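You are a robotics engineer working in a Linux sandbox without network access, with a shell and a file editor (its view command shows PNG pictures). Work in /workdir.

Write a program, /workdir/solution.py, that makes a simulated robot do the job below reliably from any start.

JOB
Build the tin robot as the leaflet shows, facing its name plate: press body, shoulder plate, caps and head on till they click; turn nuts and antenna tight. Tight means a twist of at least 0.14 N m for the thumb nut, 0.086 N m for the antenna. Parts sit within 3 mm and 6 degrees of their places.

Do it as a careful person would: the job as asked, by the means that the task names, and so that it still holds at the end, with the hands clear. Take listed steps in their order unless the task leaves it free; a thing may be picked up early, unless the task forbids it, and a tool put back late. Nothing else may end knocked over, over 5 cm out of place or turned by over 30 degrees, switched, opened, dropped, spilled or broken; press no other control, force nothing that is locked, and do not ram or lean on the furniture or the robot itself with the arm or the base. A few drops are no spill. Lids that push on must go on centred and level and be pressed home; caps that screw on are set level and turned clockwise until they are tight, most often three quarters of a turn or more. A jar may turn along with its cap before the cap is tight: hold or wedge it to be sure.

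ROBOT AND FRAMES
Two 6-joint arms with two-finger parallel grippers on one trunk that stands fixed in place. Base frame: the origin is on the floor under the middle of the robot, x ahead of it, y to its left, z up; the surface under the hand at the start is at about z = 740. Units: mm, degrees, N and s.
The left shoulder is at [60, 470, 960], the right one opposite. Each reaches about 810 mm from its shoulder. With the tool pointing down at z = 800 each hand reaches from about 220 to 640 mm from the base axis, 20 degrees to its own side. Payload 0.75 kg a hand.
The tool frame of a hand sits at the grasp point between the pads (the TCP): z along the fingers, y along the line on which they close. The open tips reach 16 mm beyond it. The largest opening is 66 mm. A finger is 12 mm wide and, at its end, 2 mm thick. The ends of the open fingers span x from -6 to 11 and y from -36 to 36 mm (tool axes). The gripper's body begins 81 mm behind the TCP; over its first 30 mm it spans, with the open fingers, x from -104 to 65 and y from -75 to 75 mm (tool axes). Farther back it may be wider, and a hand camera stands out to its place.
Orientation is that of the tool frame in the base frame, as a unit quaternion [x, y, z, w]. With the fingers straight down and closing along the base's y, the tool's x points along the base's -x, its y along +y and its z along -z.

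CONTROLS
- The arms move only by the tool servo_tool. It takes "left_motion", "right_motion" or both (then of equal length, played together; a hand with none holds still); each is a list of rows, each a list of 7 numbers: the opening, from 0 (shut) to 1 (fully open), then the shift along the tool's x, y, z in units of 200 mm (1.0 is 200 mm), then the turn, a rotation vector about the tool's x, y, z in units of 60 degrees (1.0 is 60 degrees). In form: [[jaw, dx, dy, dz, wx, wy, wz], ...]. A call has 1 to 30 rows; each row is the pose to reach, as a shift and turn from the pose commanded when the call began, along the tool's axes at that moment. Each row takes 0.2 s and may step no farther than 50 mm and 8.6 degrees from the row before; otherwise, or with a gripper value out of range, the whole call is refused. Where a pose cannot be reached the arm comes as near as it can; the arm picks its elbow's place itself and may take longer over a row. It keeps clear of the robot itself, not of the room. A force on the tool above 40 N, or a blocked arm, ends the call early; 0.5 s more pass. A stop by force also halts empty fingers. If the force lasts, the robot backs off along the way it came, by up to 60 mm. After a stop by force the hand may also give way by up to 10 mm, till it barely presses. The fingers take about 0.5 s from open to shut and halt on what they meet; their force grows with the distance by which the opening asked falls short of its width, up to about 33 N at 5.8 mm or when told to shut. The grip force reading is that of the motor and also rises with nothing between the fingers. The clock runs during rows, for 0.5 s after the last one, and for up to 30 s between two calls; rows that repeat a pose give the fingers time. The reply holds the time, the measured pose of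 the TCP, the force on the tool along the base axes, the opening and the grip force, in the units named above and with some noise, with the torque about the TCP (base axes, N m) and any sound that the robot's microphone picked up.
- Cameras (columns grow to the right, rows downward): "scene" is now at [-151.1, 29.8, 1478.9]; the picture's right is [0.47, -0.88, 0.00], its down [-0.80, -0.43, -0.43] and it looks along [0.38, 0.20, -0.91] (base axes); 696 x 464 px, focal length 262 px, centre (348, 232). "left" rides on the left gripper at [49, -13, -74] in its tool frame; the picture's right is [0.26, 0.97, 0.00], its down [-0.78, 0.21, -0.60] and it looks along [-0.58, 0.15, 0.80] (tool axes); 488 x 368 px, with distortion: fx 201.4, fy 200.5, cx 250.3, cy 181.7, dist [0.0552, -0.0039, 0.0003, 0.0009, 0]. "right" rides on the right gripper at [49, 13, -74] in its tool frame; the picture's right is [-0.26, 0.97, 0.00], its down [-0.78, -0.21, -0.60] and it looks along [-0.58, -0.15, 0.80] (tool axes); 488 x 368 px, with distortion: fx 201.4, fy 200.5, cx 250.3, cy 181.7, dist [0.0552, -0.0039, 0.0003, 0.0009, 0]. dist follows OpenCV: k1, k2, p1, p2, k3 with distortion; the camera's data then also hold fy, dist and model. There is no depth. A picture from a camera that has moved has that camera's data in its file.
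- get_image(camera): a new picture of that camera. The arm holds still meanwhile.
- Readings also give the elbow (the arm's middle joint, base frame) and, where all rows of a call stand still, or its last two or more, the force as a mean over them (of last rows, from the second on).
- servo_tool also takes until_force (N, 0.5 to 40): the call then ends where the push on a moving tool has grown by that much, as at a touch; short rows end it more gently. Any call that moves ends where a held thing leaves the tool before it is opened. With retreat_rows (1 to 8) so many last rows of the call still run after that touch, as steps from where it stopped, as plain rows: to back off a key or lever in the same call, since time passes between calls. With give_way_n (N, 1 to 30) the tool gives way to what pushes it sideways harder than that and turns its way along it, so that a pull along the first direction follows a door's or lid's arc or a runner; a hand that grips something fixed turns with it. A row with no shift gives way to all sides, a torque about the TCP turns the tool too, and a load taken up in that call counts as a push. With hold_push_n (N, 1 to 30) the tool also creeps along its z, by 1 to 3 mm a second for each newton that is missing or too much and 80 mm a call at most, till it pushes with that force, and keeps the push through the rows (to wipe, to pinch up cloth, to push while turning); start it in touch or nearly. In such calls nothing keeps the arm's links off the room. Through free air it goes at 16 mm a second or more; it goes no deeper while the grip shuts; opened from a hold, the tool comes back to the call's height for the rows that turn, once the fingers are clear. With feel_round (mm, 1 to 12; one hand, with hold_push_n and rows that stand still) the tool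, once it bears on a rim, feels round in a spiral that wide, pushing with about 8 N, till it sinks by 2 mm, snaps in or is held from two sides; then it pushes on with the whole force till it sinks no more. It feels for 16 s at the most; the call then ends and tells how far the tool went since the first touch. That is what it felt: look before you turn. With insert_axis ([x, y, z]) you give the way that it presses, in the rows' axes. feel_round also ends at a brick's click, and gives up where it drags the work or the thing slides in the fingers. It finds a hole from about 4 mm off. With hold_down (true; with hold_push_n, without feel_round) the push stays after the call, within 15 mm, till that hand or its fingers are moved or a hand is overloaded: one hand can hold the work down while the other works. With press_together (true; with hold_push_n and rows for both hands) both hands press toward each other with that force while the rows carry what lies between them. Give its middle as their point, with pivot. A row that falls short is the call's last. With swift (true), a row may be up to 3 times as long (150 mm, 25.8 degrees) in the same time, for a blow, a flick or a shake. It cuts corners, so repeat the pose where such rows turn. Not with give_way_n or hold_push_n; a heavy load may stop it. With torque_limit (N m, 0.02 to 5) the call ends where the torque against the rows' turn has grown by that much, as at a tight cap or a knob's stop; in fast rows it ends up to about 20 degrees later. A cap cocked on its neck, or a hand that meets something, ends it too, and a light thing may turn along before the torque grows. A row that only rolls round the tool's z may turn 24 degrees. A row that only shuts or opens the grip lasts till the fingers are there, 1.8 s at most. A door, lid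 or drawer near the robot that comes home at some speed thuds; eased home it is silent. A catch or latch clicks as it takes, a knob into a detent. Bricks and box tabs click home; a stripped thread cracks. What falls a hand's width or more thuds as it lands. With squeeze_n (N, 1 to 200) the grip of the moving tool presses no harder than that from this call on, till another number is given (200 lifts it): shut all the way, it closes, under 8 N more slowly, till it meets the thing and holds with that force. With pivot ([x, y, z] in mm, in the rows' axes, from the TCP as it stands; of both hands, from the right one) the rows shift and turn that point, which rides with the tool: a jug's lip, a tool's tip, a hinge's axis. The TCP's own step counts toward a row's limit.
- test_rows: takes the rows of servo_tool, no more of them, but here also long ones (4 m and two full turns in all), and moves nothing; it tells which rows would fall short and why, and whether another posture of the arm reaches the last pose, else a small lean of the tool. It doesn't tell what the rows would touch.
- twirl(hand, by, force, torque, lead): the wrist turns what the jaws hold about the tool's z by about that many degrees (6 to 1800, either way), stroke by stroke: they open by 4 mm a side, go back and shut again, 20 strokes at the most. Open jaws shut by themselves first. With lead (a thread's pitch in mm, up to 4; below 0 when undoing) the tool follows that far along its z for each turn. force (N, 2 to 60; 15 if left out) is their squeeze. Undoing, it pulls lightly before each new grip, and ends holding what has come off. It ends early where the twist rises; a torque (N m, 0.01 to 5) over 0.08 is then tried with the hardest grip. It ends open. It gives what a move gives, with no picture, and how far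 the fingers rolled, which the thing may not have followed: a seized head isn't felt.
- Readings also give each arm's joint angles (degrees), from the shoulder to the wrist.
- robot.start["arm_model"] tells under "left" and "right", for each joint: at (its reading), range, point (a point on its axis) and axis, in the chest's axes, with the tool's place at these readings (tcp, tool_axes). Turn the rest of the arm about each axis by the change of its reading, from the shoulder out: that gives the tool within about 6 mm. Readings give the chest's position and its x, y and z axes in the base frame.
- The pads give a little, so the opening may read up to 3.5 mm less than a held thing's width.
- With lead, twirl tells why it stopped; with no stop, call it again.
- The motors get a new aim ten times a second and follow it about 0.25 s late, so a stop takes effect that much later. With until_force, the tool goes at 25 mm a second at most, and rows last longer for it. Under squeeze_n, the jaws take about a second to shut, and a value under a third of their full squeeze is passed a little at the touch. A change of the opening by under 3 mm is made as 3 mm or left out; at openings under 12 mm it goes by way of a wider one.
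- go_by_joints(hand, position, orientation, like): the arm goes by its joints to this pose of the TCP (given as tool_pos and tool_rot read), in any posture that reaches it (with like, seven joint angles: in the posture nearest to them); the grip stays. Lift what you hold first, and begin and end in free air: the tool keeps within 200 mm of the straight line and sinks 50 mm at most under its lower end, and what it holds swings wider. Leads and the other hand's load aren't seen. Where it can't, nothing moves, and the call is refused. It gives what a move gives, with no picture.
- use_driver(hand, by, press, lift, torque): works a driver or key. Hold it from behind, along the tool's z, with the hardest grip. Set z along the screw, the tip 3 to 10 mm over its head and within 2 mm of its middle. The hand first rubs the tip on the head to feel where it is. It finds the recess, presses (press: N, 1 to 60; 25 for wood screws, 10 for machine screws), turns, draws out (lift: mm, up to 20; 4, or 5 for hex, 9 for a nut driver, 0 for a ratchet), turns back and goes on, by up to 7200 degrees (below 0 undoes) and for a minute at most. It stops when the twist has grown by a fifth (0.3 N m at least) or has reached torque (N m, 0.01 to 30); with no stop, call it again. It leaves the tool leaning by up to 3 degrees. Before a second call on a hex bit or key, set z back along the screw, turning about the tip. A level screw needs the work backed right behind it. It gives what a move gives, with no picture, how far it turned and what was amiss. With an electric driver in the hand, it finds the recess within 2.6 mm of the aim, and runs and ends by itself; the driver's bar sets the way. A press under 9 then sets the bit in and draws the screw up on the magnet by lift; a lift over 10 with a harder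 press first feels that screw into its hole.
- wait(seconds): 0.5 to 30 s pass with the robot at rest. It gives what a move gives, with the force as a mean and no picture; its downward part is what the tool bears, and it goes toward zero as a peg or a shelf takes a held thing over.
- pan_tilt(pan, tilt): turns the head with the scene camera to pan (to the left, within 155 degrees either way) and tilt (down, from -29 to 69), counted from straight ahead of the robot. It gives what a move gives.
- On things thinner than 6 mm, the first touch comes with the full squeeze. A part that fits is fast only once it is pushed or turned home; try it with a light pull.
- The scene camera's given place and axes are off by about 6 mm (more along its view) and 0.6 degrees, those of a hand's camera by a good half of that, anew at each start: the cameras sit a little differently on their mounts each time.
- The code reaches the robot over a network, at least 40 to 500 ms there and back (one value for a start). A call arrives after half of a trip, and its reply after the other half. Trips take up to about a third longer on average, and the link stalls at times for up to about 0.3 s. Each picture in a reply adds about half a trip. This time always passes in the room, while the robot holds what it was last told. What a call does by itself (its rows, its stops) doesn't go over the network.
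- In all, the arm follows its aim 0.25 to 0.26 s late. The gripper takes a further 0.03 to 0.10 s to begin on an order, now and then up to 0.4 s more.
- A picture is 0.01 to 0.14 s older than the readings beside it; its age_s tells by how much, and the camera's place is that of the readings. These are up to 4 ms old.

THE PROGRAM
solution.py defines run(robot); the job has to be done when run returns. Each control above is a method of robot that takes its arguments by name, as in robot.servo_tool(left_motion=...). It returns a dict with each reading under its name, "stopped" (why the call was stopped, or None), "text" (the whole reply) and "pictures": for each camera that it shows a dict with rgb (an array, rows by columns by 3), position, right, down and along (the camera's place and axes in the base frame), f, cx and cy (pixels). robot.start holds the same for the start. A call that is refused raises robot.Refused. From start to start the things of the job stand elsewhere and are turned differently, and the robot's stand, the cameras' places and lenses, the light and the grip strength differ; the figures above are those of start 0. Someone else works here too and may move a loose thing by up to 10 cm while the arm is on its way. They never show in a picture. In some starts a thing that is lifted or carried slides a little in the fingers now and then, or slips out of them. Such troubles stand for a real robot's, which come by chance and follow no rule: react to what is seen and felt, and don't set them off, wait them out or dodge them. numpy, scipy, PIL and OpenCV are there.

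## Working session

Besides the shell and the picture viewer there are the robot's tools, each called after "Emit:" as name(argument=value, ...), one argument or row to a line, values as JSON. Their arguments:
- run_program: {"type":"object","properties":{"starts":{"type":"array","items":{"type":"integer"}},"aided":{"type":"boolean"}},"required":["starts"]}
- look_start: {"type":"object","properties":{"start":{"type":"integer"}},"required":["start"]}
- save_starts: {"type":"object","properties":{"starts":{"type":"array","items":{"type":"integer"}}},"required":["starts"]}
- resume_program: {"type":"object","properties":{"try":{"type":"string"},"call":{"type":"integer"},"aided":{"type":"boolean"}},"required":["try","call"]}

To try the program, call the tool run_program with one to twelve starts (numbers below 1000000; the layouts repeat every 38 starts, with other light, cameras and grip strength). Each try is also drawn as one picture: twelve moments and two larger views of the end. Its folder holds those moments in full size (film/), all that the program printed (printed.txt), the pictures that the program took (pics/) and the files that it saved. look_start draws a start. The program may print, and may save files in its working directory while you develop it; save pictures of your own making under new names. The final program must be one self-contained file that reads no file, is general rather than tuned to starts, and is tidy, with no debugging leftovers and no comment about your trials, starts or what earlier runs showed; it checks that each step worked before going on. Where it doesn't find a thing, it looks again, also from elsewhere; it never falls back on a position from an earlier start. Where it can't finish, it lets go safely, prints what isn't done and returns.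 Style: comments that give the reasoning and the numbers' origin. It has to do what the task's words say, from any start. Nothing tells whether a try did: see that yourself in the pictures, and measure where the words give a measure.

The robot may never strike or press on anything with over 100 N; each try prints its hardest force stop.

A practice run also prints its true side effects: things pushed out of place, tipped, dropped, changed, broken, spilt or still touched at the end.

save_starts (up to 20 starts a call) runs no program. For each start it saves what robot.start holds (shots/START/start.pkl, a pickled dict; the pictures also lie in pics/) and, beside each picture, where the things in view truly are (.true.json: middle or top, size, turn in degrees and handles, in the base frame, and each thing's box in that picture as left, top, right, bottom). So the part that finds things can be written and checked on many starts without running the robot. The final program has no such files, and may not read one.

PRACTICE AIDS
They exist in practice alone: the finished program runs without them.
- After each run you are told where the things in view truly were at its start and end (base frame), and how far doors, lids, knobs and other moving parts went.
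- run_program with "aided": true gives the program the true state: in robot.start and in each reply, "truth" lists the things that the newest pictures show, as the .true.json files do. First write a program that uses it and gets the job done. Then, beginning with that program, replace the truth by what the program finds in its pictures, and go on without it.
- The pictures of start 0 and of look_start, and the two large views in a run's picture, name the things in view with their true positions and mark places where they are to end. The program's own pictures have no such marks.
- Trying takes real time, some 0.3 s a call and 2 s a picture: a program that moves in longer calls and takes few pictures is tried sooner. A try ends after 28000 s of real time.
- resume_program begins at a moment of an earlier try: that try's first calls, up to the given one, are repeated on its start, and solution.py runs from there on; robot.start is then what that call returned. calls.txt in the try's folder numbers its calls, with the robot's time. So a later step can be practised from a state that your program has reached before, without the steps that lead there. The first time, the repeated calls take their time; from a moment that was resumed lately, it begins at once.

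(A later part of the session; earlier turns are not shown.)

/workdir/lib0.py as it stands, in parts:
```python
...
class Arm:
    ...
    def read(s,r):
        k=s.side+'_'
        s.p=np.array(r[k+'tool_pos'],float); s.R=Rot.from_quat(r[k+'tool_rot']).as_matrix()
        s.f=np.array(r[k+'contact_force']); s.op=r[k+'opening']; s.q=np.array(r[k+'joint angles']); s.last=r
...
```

View /workdir/runs/093_start256/film.png

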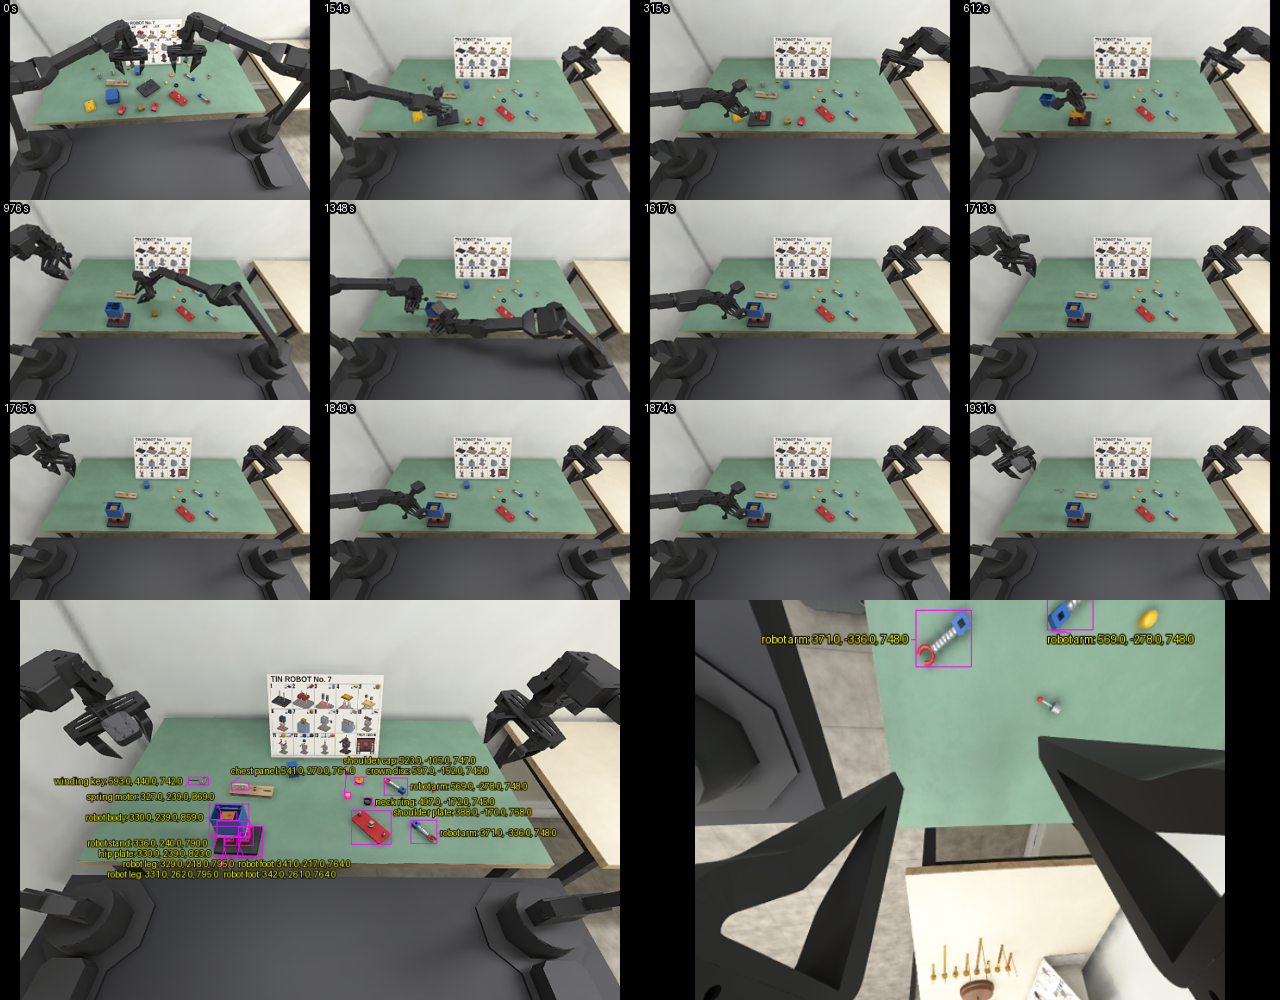

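View /workdir/ev093a.png

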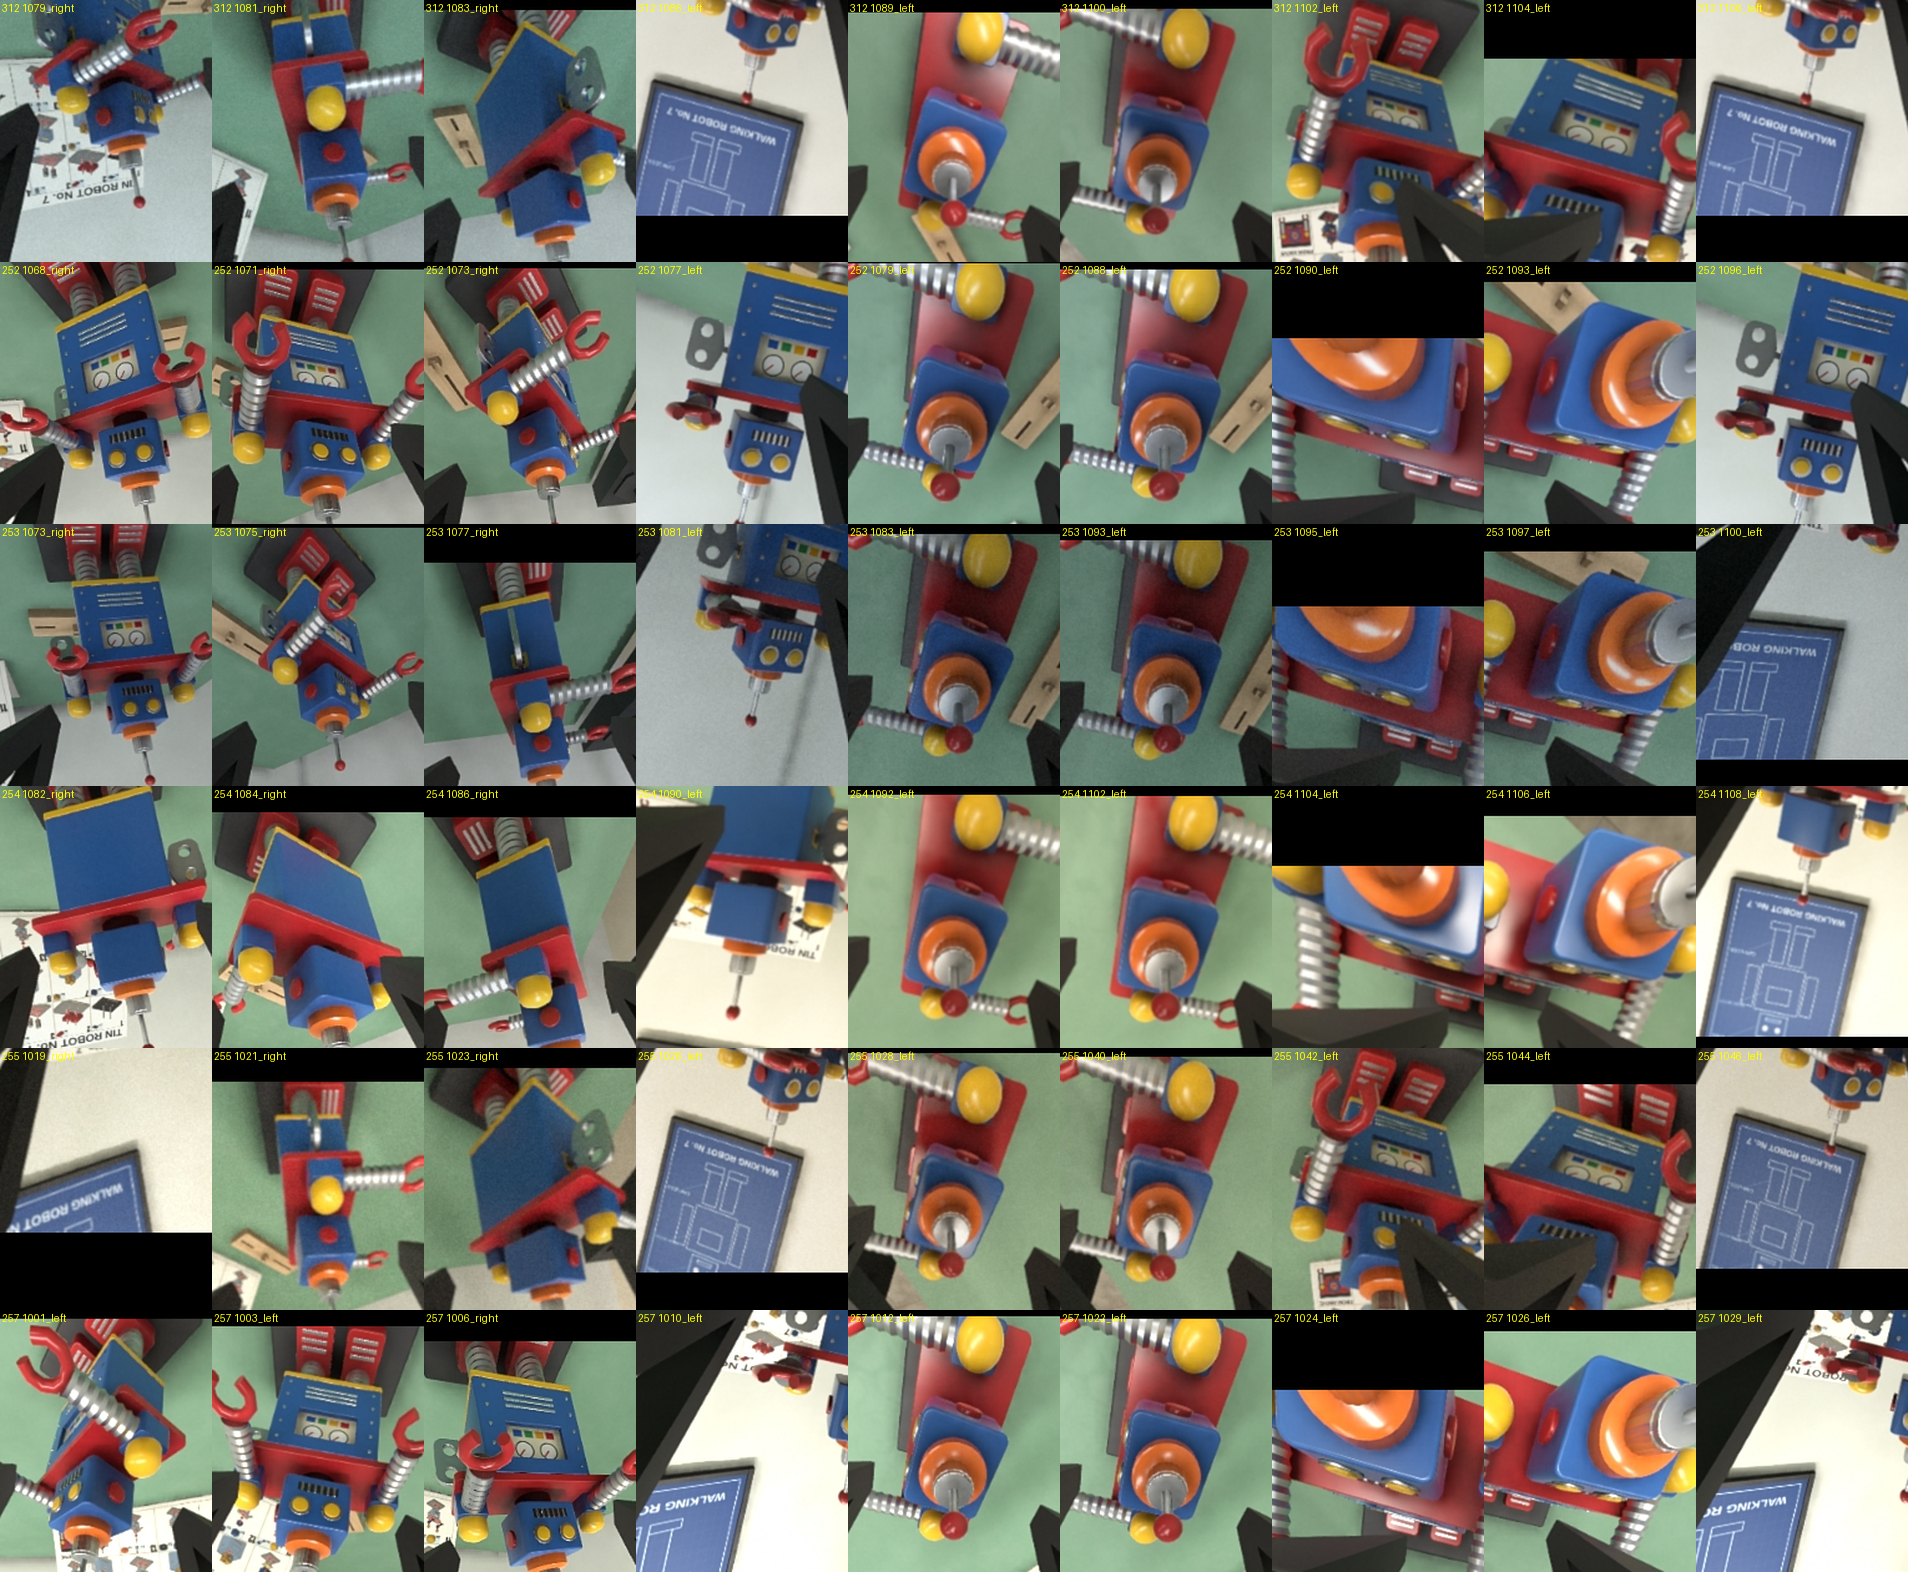

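View /workdir/ev093b.png

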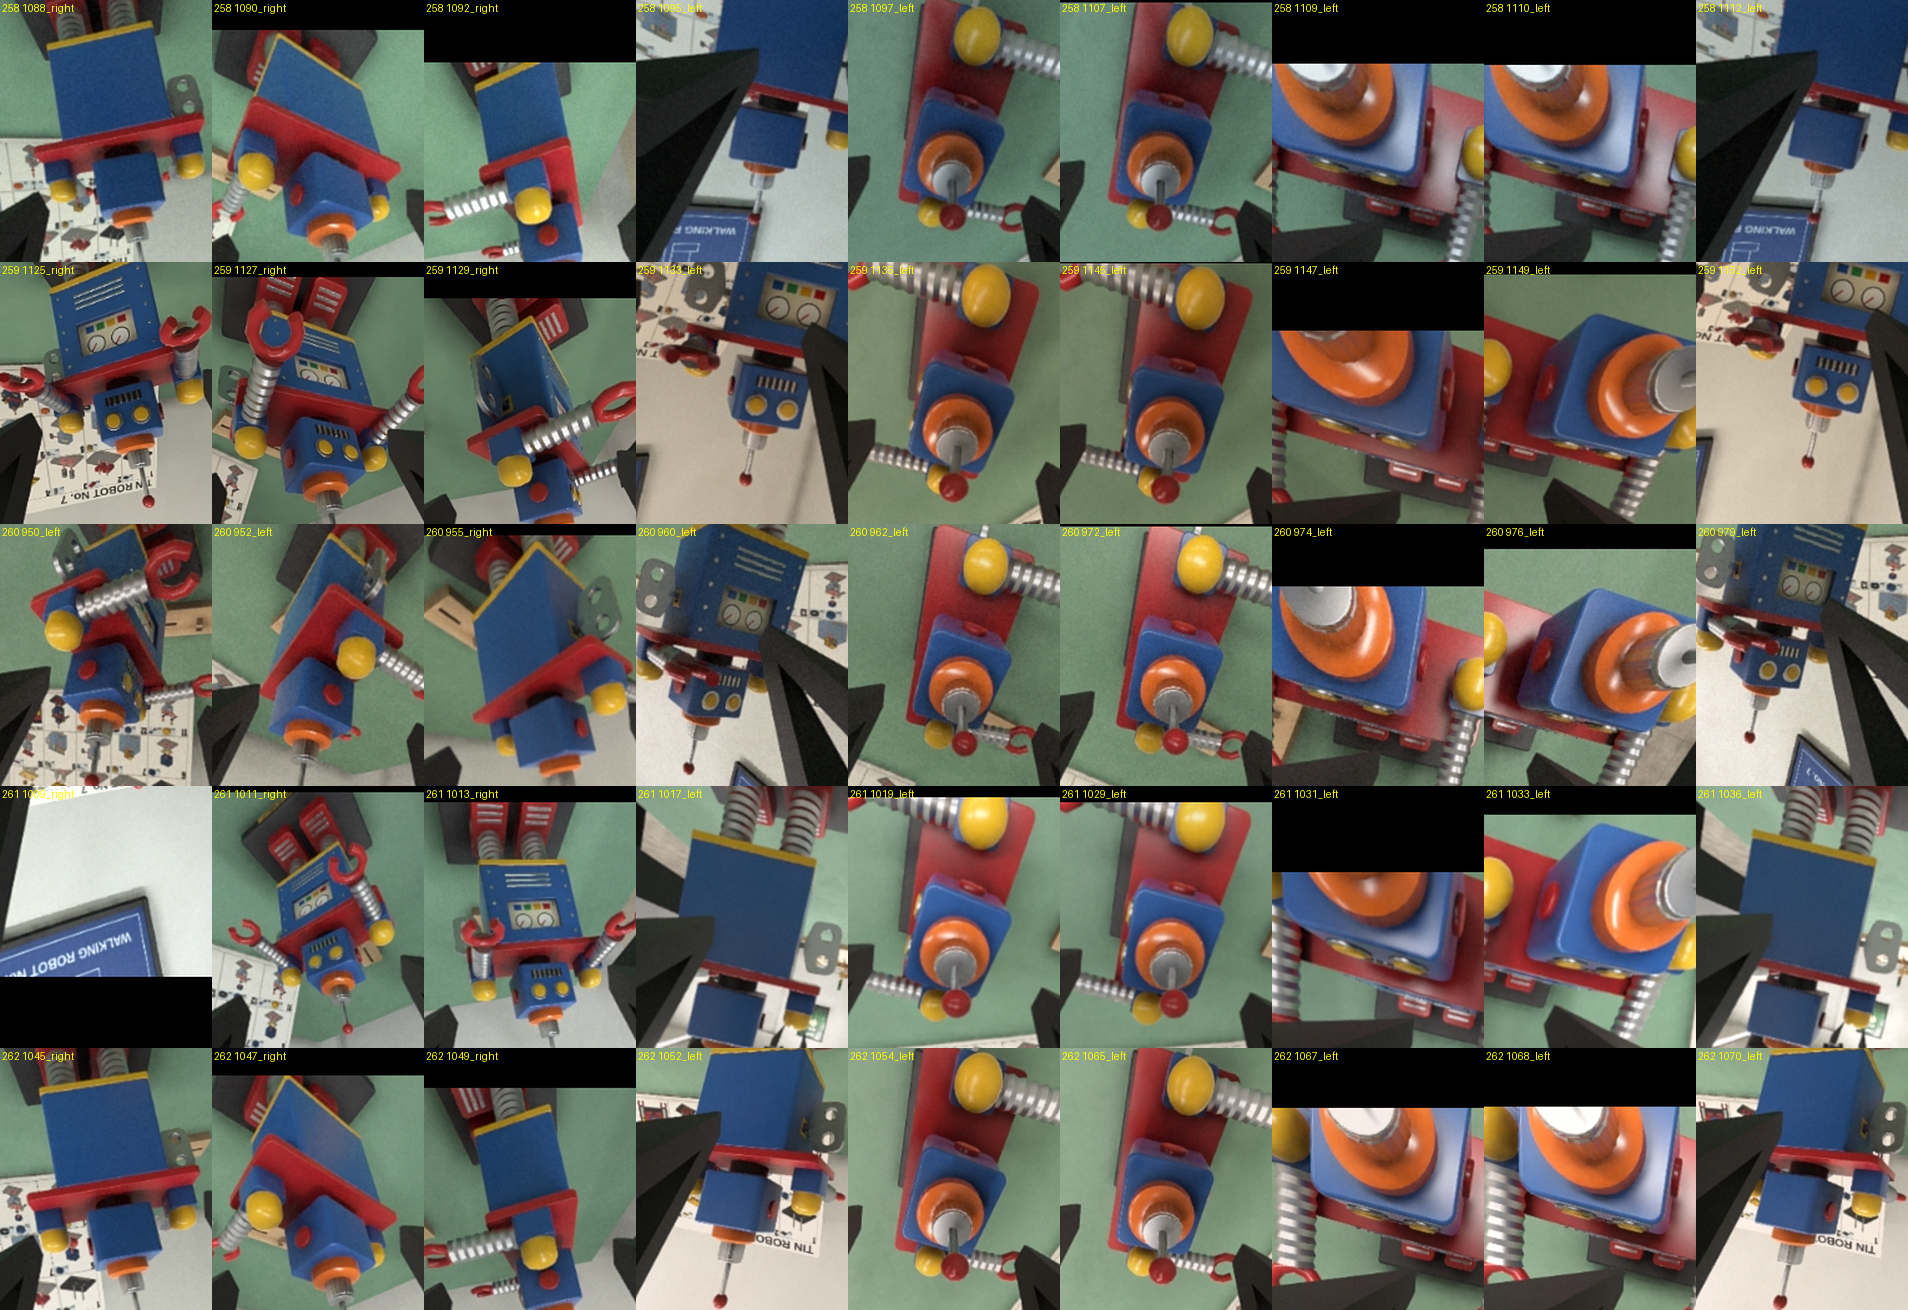

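```bash
cd /workdir && cmp solution.py final.py && cmp solution.py fallback6.py && wc -l solution.py && python -c "import ast;ast.parse(open('solution.py').read())" && grep -n -i -E "open\(|pickle|imwrite|\.save|truth|debug|start [0-9]|trial|earlier run" solution.py | head -30; ls
```

```text
3287 solution.py
1212:        start, fingers, fits = self.belief.save(), self.fingers(arm, arm, 1.0), []
1219:            fits.append((sum(finger.support for finger in fingers), self.belief.save()))
1265:        saved = self.belief.save()
1272:            saved = self.belief.save()
1698:        part, saved = kin[0], self.belief.save()
1719:        start, ways, scores = self.belief.save(), [part.links, part.links + [turn(Z, 180)]], []
2160:        start = self.belief.save()
2246:        start, results = self.belief.save(), []
2253:            results.append((self.fit(viewers, [part, *beside], (8, 4, 2))[part], self.belief.save()))
2886:        start, before, results = self.belief.save(), self.whereabouts(step)[0], []
2892:            results.append((self.fit(viewers, [part] + others, (8, 4, 2))[part], self.belief.save()))
__pycache__
dev.py
devsol.py
devsol2.py
dimfit.py
dims.pkl
dr.py
dry.py
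e1.py
e10.py
e11.py
e12.py
e2.py
e3.py
e4.py
e5.py
e6.py
e7.py
e8.py
e9.py
ed.py
endview.py
ev.py
ev074.png
ev075.png
ev080.png
ev081.png
ev082.png
ev089.png
ev089a.png
ev089b.png
ev092a.png
ev092b.png
ev093a.png
ev093b.png
f.sh
fallback1.py
fallback2.py
fallback3.py
fallback4.py
fallback5.py
fallback6.py
fin.py
final.py
hv.py
hv2.py
lay
lay2
lib0.py
m1.png
m2.png
make.py
mm.py
models.py
mont.py
ms.py
o.sh
o1.txt
o2.txt
old
out.txt
p1.txt
p2.txt
p2c.py
pert.py
pert2.py
pert3.py
pics
probe.py
raketest.py
rebuild.py
res_0.pkl
res_2.pkl
resume.py
rp.py
runs
shots
show.py
sm.sh
solution.py
src
src_bak1
src_bak10
src_bak11
src_bak12
src_bak13
src_bak14
src_bak15
src_bak16
src_bak17
src_bak18
src_bak19
src_bak2
src_bak3
src_bak4
src_bak5
src_bak6
src_bak7
src_bak8
src_bak9
start0
stocksol.py
t.py
t1.py
t10.py
t11.pkl
t11.py
t12.py
t13.py
t2.py
t3.py
t4.py
t5.py
t6.py
t7.py
t8.py
t9.py
tint_0.pkl
tint_1.pkl
tint_2.pkl
tint_3.pkl
topview.py
tr.py
v
v1.png
xp.py
```

```bash
cd /workdir && ls runs | tail -20; d=$(ls -d runs/*093*256* runs/093*/*256* 2>/dev/null); echo $d; cat ms.py | head -40; for x in $d; do ls $x | head -20; cat $x/printed.txt | head -120; done
```

```text
092_start245
092_start246
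092_start247
092_start248
092_start249
092_start250
092_start251
092_start274
093_start252
093_start253
093_start254
093_start255
093_start256
093_start257
093_start258
093_start259
093_start260
093_start261
093_start262
093_start312
runs/093_start256
import sys,glob,os
from PIL import Image,ImageDraw
out,d=sys.argv[1:3]; n=int(sys.argv[3]); nums=sys.argv[4:]
pics=[glob.glob(f'runs/{d}/pics/{int(k):03d}_*.png')[0] for k in nums]
w=min(1900//n,600); h=w*368//488
W=Image.new('RGB',(w*n,h*((len(pics)+n-1)//n)))
for i,p in enumerate(pics):
    c=Image.open(p).convert('RGB').resize((w,h),Image.LANCZOS)
    ImageDraw.Draw(c).text((2,2),os.path.basename(p)[:-4],fill=(255,255,0))
    W.paste(c,(w*(i%n),h*(i//n)))
W.save(out)
calls.txt
film
film.png
pics
printed.txt
solution.py
Trouble: the left arm was stopped: stopped in row 4 (left hand): the held thing left the tool; the commanded pose is now the measured one.
Trouble: the left arm was stopped: stopped in row 3 (left hand): the held thing left the tool; the commanded pose is now the measured one.
Trouble: the left arm was stopped: stopped in row 4 (left hand): the held thing left the tool; the commanded pose is now the measured one.
Trouble: the left arm was stopped: stopped in row 3 (left hand): the held thing left the tool; the commanded pose is now the measured one.
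Trouble: the left arm was stopped: stopped in row 6 (left hand): the held thing left the tool; the commanded pose is now the measured one.
Trouble: the key does not go in.
Trouble: the key stops 25 mm short of its place.
Trouble: the key stops 12 mm short of its place.
Trouble: the fingers shut to 0.0 mm on the key.
Trouble: the key is not where it was.
Trouble: the fingers shut to 0.0 mm on the key.
Trouble: the left arm was stopped: stopped in row 4 (left hand): the held thing left the tool; the commanded pose is now the measured one.
Trouble: the fingers shut to 0.0 mm on the key.
Trouble: the key is not where it was.
Trouble: the fingers shut to 0.0 mm on the key.
Trouble: the fingers shut to 0.0 mm on the key.
Trouble: the key is not where it was.
Trouble: no hand can get at the key.
Trouble: the fingers shut to 0.0 mm on the key.
Trouble: the key is not where it was.
Giving up, as it failed 15 times over. Not done: key, panel, shoulder, arm, arm, cap, cap, ring, head, crown, antenna.
```

```bash
cd /workdir && wc -l src/*.py && grep -n -i "motor" src/*.py | head -60
```

```text
   232 src/a_geom.py
   148 src/b_parts.py
   364 src/c_vision.py
   111 src/d_kin.py
   252 src/e_arm.py
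   334 src/f_scene.py
   487 src/g_find.py
   541 src/h_handle.py
   659 src/i_build.py
   210 src/j_job.py
  3338 total
src/b_parts.py:73:    'motor': Shape(box(35.2, 25.3, 0.2, 34, BRASS), Mark(np.array([[2, -6], [14.2, 0], [2, 6]]), RED, shift(0, 0, 34)),
src/b_parts.py:115:         'body': [Y, Z, -Y, -Z, X, -X], 'motor': [Z, Y, -Y, X, -X, -Z], 'panel': [-Y, Y, Z],
src/e_arm.py:28:# The rail, the large camera, the small camera and the motors, each about 5 mm over size.
src/h_handle.py:33:    'motor': [Grip((0, 0, 30), X, 35.2), Grip((0, 0, 30), Y, 25.3), Grip((0, 0, 17), X, 35.2, False),
src/i_build.py:28:       ('motor', 'body', (0, 3.8, 29), (43, 16.4)),
src/i_build.py:348:                tucked = step.kind == 'motor' and gate == step.gates[-1] and self.tuck_motor(step)
src/i_build.py:367:    def tuck_motor(self, step):
src/i_build.py:368:        """The motor's pocket is square-edged and narrower than a landing's scatter. So a corner of the motor dips
```

```bash
cd /workdir && sed -n 60,148p src/b_parts.py && sed -n 1,140p src/i_build.py
```

```text
    'stand': Shape(box(129.1, 99.2, 2.5, 14.7, BLACK, corner=2, crease=0.3),
                   *[rod(5.6, 15, 100, STEEL, s * 22, 6, n=12) for s in BOTH],
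                   *[rod(4.5, 15, 24, STEEL, s * 22, -18, n=12, outline=0.5) for s in BOTH]),
    'foot': Shape(box(31.4, 56.4, 0.6, 16, RED, corner=4.7), hole(7, 0, 11.6, 16), Mark(circle(3.5, 16), HOLE, shift(0, 11.6, 0.6) @ UNDER),
                  *[Mark(rect(22, 3), STEEL, shift(0, y, 16.3)) for y in (-9, -15, -21)]),
    'leg': Shape(rod(24, 0.5, 46, STEEL, crease=1), hole(6.7, 0, 0, 46), Mark(circle(3.35, 16), HOLE, shift(0, 0, 0.5) @ UNDER)),
    'hip': Shape(box(80, 56, 0, 4.3, YELLOW, corner=1), box(69, 45.1, 4.3, 11, YELLOW),
                 *[Mark(circle(3.35, 16), HOLE, shift(s * 22) @ face) for s in BOTH for face in (shift(0, 0, 11), UNDER)]),
    'nut': Shape(rod(19.4, 0.4, 14, BRASS), hole(6.5, 0, 0, 14), Mark(circle(3.25, 16), HOLE, shift(0, 0, 0.4) @ UNDER)),
    'body': Shape(box(80, 56, 0, 72, BLUE, corner=3, hides=False), wall(74, 50, 26, 45.4, 0, 0), wall(74, 8.5, 45, 65, 0, -20.4),
                  *[wall(78, 3.8, 0, 72, 0, s * 26) for s in BOTH], *[wall(3.8, 54, 0, 72, s * 38, 0) for s in BOTH],
                  Mark(rect(12.6, 12.6), BRASS, shift(40, 3.8, 47.5) @ RIGHT), Mark(rect(12, 12), BLACK, shift(40.2, 3.8, 47.5) @ RIGHT, 0),
                  Mark(rect(72.2, 48.4), BLUE, shift(0, 0, 72), 0.5), Mark(rect(72.2, 48.4), BLUE, UNDER, 0.5)),
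    'motor': Shape(box(35.2, 25.3, 0.2, 34, BRASS), Mark(np.array([[2, -6], [14.2, 0], [2, 6]]), RED, shift(0, 0, 34)),
                   Mark(rect(5.7, 5.7), HOLE, shift(17.7, 0, 18.5) @ RIGHT),
                   Mark(circle(10), STEEL, shift(-6.2, -12.8, 18.8) @ FRONT, 0), Mark(circle(5.8), RED, shift(9.3, -12.8, 11) @ FRONT, 0)),
    'key': Shape(box(25.4, 36, -1.9, 1.9, STEEL, corner=9.4, at=FRONT), box(42, 3.6, -1.8, 1.8, STEEL, x=-33.7)),
    'panel': Shape(box(55.8, 3.8, 0, 35.2, CREAM),
                   *[Mark(rect(6.4, 6.4), colour, shift(x, -2, 8.8) @ FRONT)
                     for x, colour in ((-13.3, RED), (-4.4, YELLOW), (13.3, BLUE))]),
    'rack': Shape(box(149.8, 44, 0, 14, WOOD, corner=1), box(7.5, 13.6, 14, 26.6, WOOD, 12.2, crease=0.2, outline=0.3)),
    'shoulder': Shape(box(124, 56, 6.2, 11.8, RED, corner=5), box(72, 48, 0, 6.2, RED, outline=0.3, crease=0),
                      *[box(8, 8, 11.8, 27.6, STEEL, s * 52) for s in BOTH],
                      *[rod(5.2, 27.6, 35.4, STEEL, s * 52, n=12) for s in BOTH],
                      rod(18.5, 11.8, 21.1, STEEL), box(11.8, 11.8, 21.1, 32.8, STEEL)),
    'arm': Shape(box(20.8, 22.7, 0, 15.8, BLUE, corner=2.8), Mark(rect(8.9, 8.9), HOLE, shift(0, 0, 15.8)),
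                 rod(14.3, 11.4, 54, STEEL, at=shift(0, 0, 8) @ FRONT, n=12, outline=0.4, crease=0), claw()),
    'cap': Shape(lathe(dome(10.5, 8.4, 15.8), YELLOW, crease=0), Mark(circle(3, 16), HOLE, UNDER, 0.5)),
    'ring': Shape(rod(29.8, 0.6, 10, BLACK), Mark(circle(10), BLACK, shift(0, 0, 10)), hole(19, 0, 0, 10.2, 0)),
    'head': Shape(box(47.8, 41.6, 0, 37, BLUE, corner=4.5), rod(5.3, 37, 54.8, STEEL, n=12),
                  *[rod(13.1, 23.9, 26.9, RED, at=shift(0, 0, 20.3) @ side, n=16) for side in (LEFT, RIGHT)],
                  Mark(rect(12.6, 12.6), HOLE, UNDER, 0.5)),
    'crown': Shape(lathe([(0, 15.7), (8.4, 15.7), (10, 13.8)], ORANGE), hole(6.1, 0, 0, 10), Mark(circle(3.05, 16), HOLE, UNDER)),
    'antenna': Shape(rod(17.4, 0.3, 13.6, STEEL), rod(2.8, 13.6, 38, STEEL, n=8, crease=0), ball(9.4, 41, RED),
                     Mark(circle(3.3, 16), HOLE, UNDER)),
}

TWINS = ('foot', 'leg', 'nut', 'arm', 'cap')
RACKED = {'key': (55, 0, 23), 'panel': (-39.5, 0, 4)}       # Where these two stand in the rack's slot.
# After how many degrees about its z a part looks the same again; ROUND parts are tried in steps of 15.
ROUND = 15
REPEAT = {'stand': 360, 'leg': ROUND, 'nut': ROUND, 'cap': ROUND, 'ring': ROUND, 'crown': ROUND, 'antenna': ROUND,
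          'hip': 180, 'shoulder': 180}
ENDS_ALIKE = ('leg', 'nut', 'ring')
# These keep their outlines through half turns about the given axes, so only their faces tell the ways apart.
HALF_TURNS = {'body': (X, Y, Z), 'head': (Z,), 'crown': (Y,)}
# The body's grille and keyhole, and the head's eyes: place, width, height, and a contrast in log R/B to the tin
# round about that is half way between that of plain tin with a glint and that of the patch seen at 75 degrees.
PATCHES = {'body': [(shift(0, -28, 14) @ FRONT, 40, 12, 0.11), (shift(40, 3.8, 47.5) @ RIGHT, 13, 13, 0.23)],
           'head': [(shift(0, -22, 24) @ FRONT, 34, 12, 0.28)]}
SWINGING = ('head', 'arm')      # Their square holes leave them some 5 degrees of play each way.
# The directions of each part that can be upward as it lies on the table, first the one in which such a kit is
# laid out. The antenna's ball sinks by 8 degrees; the head can also lie aslant on its rod's tip, and the key
# can stand on its wing's rim and its shaft's tip, as an arm can on its claw's rim.
RESTS = {'stand': [Z], 'rack': [Z], 'foot': [Z, -Z, X, -X], 'leg': [Z, Y], 'hip': [Z, -Z], 'nut': [Z, Y],
         'body': [Y, Z, -Y, -Z, X, -X], 'motor': [Z, Y, -Y, X, -X, -Z], 'panel': [-Y, Y, Z],
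         'shoulder': [Z], 'arm': [Z, -Z] + [unit((s, -0.044, 0)) for s in BOTH],
         'cap': [Z, Y, -Z], 'ring': [Z, Y], 'crown': [Z, -Z, Y],
         'head': [Y, -Y, Z, X, -X] + [unit(up) for s in BOTH for up in ((0, s, -1.02), (s, 0, -1.19))],
         'antenna': [turn(X, -8)[:3, 1], Z], 'key': [Y, turn(Y, 19)[:3, 2]]}


def half_turns(kind):
    middle = shift(*SHAPES[kind].centre)
    return [np.eye(4)] + [middle @ turn(axis, 180) @ inv(middle) for axis in HALF_TURNS.get(kind, ())]


def repeat(kind, up):
    """After how many degrees about the vertical the outline of a part that lies this way up is the same again."""
    if abs(up[2]) > 0.9 and kind in REPEAT:
        return REPEAT[kind]
    return 180 if kind in ENDS_ALIKE or any(abs(axis @ up) > 0.9 for axis in HALF_TURNS.get(kind, ())) else 360


def resting(shape, up):
    """The pose of a shape on the table, with its direction `up` upward and its middle over the origin."""
    R = turn(np.cross(up, Z) if abs(up[2]) < 0.9999 else X, angle_between(up, Z))
    # The outlines of standing parts begin just above their bottoms, where the edges are bevelled.
    bottom = 0 if up[2] > 0.999 and shape.low[2] >= 0 else apply(R, shape.vertices)[:, 2].min()
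    return shift(*-apply(R, shape.centre)[:2], TABLE_Z - bottom) @ R


def settled(shape, P):
    """Where a part comes to rest when it is let go at P: one that leans a little rocks upright."""
    up = P[2, :3]
    if not 0.9 < up[2] < 0.9999 or shape.low[2] < -1:
        return P
    R = turn(np.cross(P[:3, 2], Z), angle_between(up, Z)) @ P
    return pose([*P[:2, 3], TABLE_Z], R)


# ---------------------------------------------------------------------------
# Building: the left hand puts each part on while the right hand's camera watches from the side.
# ---------------------------------------------------------------------------

class Step:
    """One part's place in its host's frame. It goes in along `way`; `gates` are the distances
    from its place at which a hole has to meet a pin."""

    def __init__(self, kind, host, seat, gates, finish=None, stop=0.0, torque=0.0, way=-Z):
        self.kind, self.host, self.seat, self.gates = kind, host, shift(*seat), gates
        self.finish, self.stop, self.way, self.torque = finish, stop, way, torque
        # A wide part that is blocked at one end swings in the fingers, and so lets the hand sink some way too.
        self.deep = 3.3 if kind in ('body', 'shoulder') else 2.3
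        # How far in a part has to be to be pressed or let go; the panel slides down the rest of its slot by itself.
        self.enough = gates[-1] - 3 if finish == 'press' else gates[-1] - 7 if kind == 'panel' else stop + 2.5
        self.part, self.spin, self.pushes, self.begun, self.done = None, 0, 0, False, False


# The leaflet's order. The places follow from the parts' sizes: each rests on the one before.
STEPS = (
    [('foot', 'stand', (s * 22, -5.6, 15.5), (84.5, 73, 8.5)) for s in BOTH]
    + [('leg', 'stand', (s * 22, 6, 31.5), (68.5, 57)) for s in BOTH]
    + [('hip', 'stand', (0, 6, 77.5), (22.5, 11))]
    + [('nut', 'stand', (s * 22, 6, 88.5), (11.5,), 'screw', 6.2, 0.14) for s in BOTH]
    + [('body', 'hip', (0, 0, 5), (6.5,), 'press', 1),
       ('motor', 'body', (0, 3.8, 29), (43, 16.4)),
       ('key', 'body', (57.4, 3.8, 47.3), (37.3, 15.3), None, 0, 0, -X),
       ('panel', 'body', (0, -21.6, 30), (42, 35), None, 19),
       ('shoulder', 'body', (0, 0, 65.8), (6.2,), 'press')]
    + [('arm', 'shoulder', (s * 52, 0, 11.8), (23.6, 15.8)) for s in BOTH]
    + [('cap', 'shoulder', (s * 52, 0, 27.6), (7.8,), 'press') for s in BOTH]
    + [('ring', 'shoulder', (0, 0, 11.8), (21, 9.3)),
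       ('head', 'shoulder', (0, 0, 22.8), (10,), 'press'),
       ('crown', 'head', (0, 0, 37.6), (17.6,)),
       ('antenna', 'head', (0, 0, 47.8), (7.4,), 'screw', 4, 0.086)])
# Where the fingertips can push on a part that has to click, and their opening there.
PUSHES = {'body': ((0, 2.6, 29), 0), 'shoulder': ((0, 0, 11.8), 30), 'cap': ((0, 0, 15.8), 0), 'head': ((0, 0, 37), 18)}


class Swollen:
    """A shape with 10 mm to spare round it."""

    def __init__(self, shape):
        self.shape = shape

    def gaps(self, points, radii):
        return self.shape.gaps(points, radii + 10)


class Builder(Handler):
    HOVER = 7.0     # A part is lined up this far before its first gate.
    SWEEP = 93.0    # Half the stand's diagonal, with 12 mm to spare.

    def __init__(self, robot):
        super().__init__(robot)
        self.steps = [Step(*step) for step in STEPS]

    def built(self, kind):
        return next(part for part in self.kit if part.kind == kind and part.built)

    def corridor(self, start, end):
        """The room that the stand sweeps, turning as it may."""
        sweep = Shape(rod(2 * self.SWEEP, 0, 100, BLACK))
        return [(shift(*point, TABLE_Z), sweep) for point in np.linspace(start, end, 2 + int(np.linalg.norm(end - start) / 40))]

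    def within(self, part, shapes):
        balls = moved(part.T, part.shape.balls)
        return any(shape.gaps(apply(inv(T), balls[:, :3]), balls[:, 3]).min() < 0 for T, shape in shapes)

    def rack_gap(self, *corners):
        """How near the stand comes to the rack on ways through these points; sliding swings its corners by a third as far."""
        stand, rack = self.built('stand'), self.first('rack')
        corners = np.broadcast_arrays(stand.T[:2, 3], *corners)
        way = np.concatenate([np.linspace(a, b, 12) for a, b in zip(corners, corners[1:])])
        if not rack.guess:
            return np.full(way.shape[1], 99.0)
        slid = np.linalg.norm(np.diff(way, axis=0, prepend=way[:1]), axis=2).cumsum(0)
        edge = apply(rack.T, list(product(np.linspace(-75, 75, 9), (-22, 22), [0])))[:, :2]
        seen = np.abs((edge - way[:, :, None]) @ stand.T[:2, :2])
        square = np.linalg.norm(np.maximum(seen - stand.shape.high[:2], 0), axis=3).min(2)
        return np.maximum(square - slid / 3, np.linalg.norm(seen, axis=3).min(2) - self.SWEEP)[1:].min(0)

    def choose_site(self):
        """Where to build, and where to slide the stand next; the rack has to stay, so the way may lead round it.

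        Twirling needs an upright hand, which reaches 560 mm at the antenna's height."""
        here = self.built('stand').T[:2, 3]
        grid = np.stack(np.meshgrid(np.arange(280, 600, 10.0), np.arange(-50, 350, 10.0)), -1).reshape(-1, 2)
        grid = np.r_[[here], grid[self.beyond_table(grid) < -90]]
        left, right = (np.linalg.norm(grid - arm.linkage.shoulder[:2], axis=1) for arm in self.arms)
        length = np.linalg.norm(grid - here, axis=1)
        costs = (0.02 * np.maximum(left - 460, 0) + 0.02 * np.maximum(right - 780, 0) + 0.003 * length + (length > 0)
                 + 100 * ((left > 515) | (left < 340) | (right > 860)) + 2 * (self.rack_gap(grid) < 5) * (length > 0))
        costs += 0.012 * np.maximum(self.beyond_table(grid) + 170, 0)       # What falls should stay on the table.
        # The key goes in from 115 mm to the side, where the hand must still be able to lean either way.
        key = np.linalg.norm(grid + 115 * self.built('stand').T[:2, 0] - self.left.linkage.shoulder[:2], axis=1)
        costs += 0.04 * np.maximum(key - 515, 0)
        # The right hand passes its parts over at the table's front edge, midway between the arms: that has to stay free.
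        front = -self.table[np.argmin(self.table[:, 0]), 2] / self.table[:, 0].min()
        costs += 0.06 * np.maximum(220 - np.linalg.norm(grid - [max(front + 60, 300), 0], axis=1), 0)
        way = np.linspace(np.broadcast_to(here, grid.shape), grid, 12)
        for part in self.parts:
            if part.host is None and not part.built:
                gaps = cdist(way.reshape(-1, 2), apply(part.T, part.shape.balls[:, :3])[:, :2]).min(1).reshape(12, -1)
                if part.kind == 'rack':
                    costs += 2 * ramp(gaps[-1], 170, 100) + 30 * ramp(gaps[-1], 110, 80) * (length > 0)
                else:
                    costs += 0.3 * ramp(gaps[-1], 170, 100) + (gaps.min(0) < 100) * (length > 0)
        hemmed = np.zeros(len(grid))
        for T, shape in self.fixtures:
            P = apply(inv(T), np.c_[grid, np.full(len(grid), TABLE_Z + 10)])
            hemmed += 0.2 * (30 - shape.gaps(P, np.full(len(P), 150.0)))
        site = grid[np.argmin(costs + hemmed)]
        if self.rack_gap([site])[0] > 5:
            return site, site
        costs = (0.003 * (length + np.linalg.norm(grid - site, axis=1)) + 0.1 * np.maximum(15 - self.rack_gap(grid, site), 0)
                 + 0.02 * np.maximum(left - 620, 0) + 0.1 * hemmed + 100 * (length < 40))
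        return site, grid[np.argmin(costs)]

    def drag_stand(self, site):
        """The stand outweighs the hand's payload, so it is slid by the foot of its leading rod."""
        arm, stand = self.left, self.built('stand')
        way = np.r_[site - stand.T[:2, 3], 0]
        ahead = max(GRIPS['stand'], key=lambda grip: stand.T[:3, :3] @ grip.centre @ way)

        def aslant(grasp):
            return abs(np.cross(stand.T[:3, :3] @ grasp.across, unit(way))[2])

        others = self.obstacles([stand])
        holds = list(islice(self.holds(arm, stand, stand.T, others, [
            g for g in grasps('stand') if g.grip is ahead and abs(g.tilt) >= 20]), 120))
        holds.sort(key=lambda hold: hold[0] - 0.8 * min(abs(hold[1].tilt), 30) + 60 * aslant(hold[1]))
        for share, (_, grasp) in product((1, 0.7, 0.4), holds):
            # A pull along the pads makes the rod creep out of them within some 110 mm; a pull across them doesn't.
            pull = way * min(share, 80 / (aslant(grasp) * np.linalg.norm(way) + 1))
            if all(self.room(arm, stand, shift(*(pull * t)) @ stand.T, grasp, others) for t in (1, 0.5)):
                note('drag', pull, grasp.spin, grasp.tilt, aslant(grasp))
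                if self.close_on(arm, stand, grasp):
```

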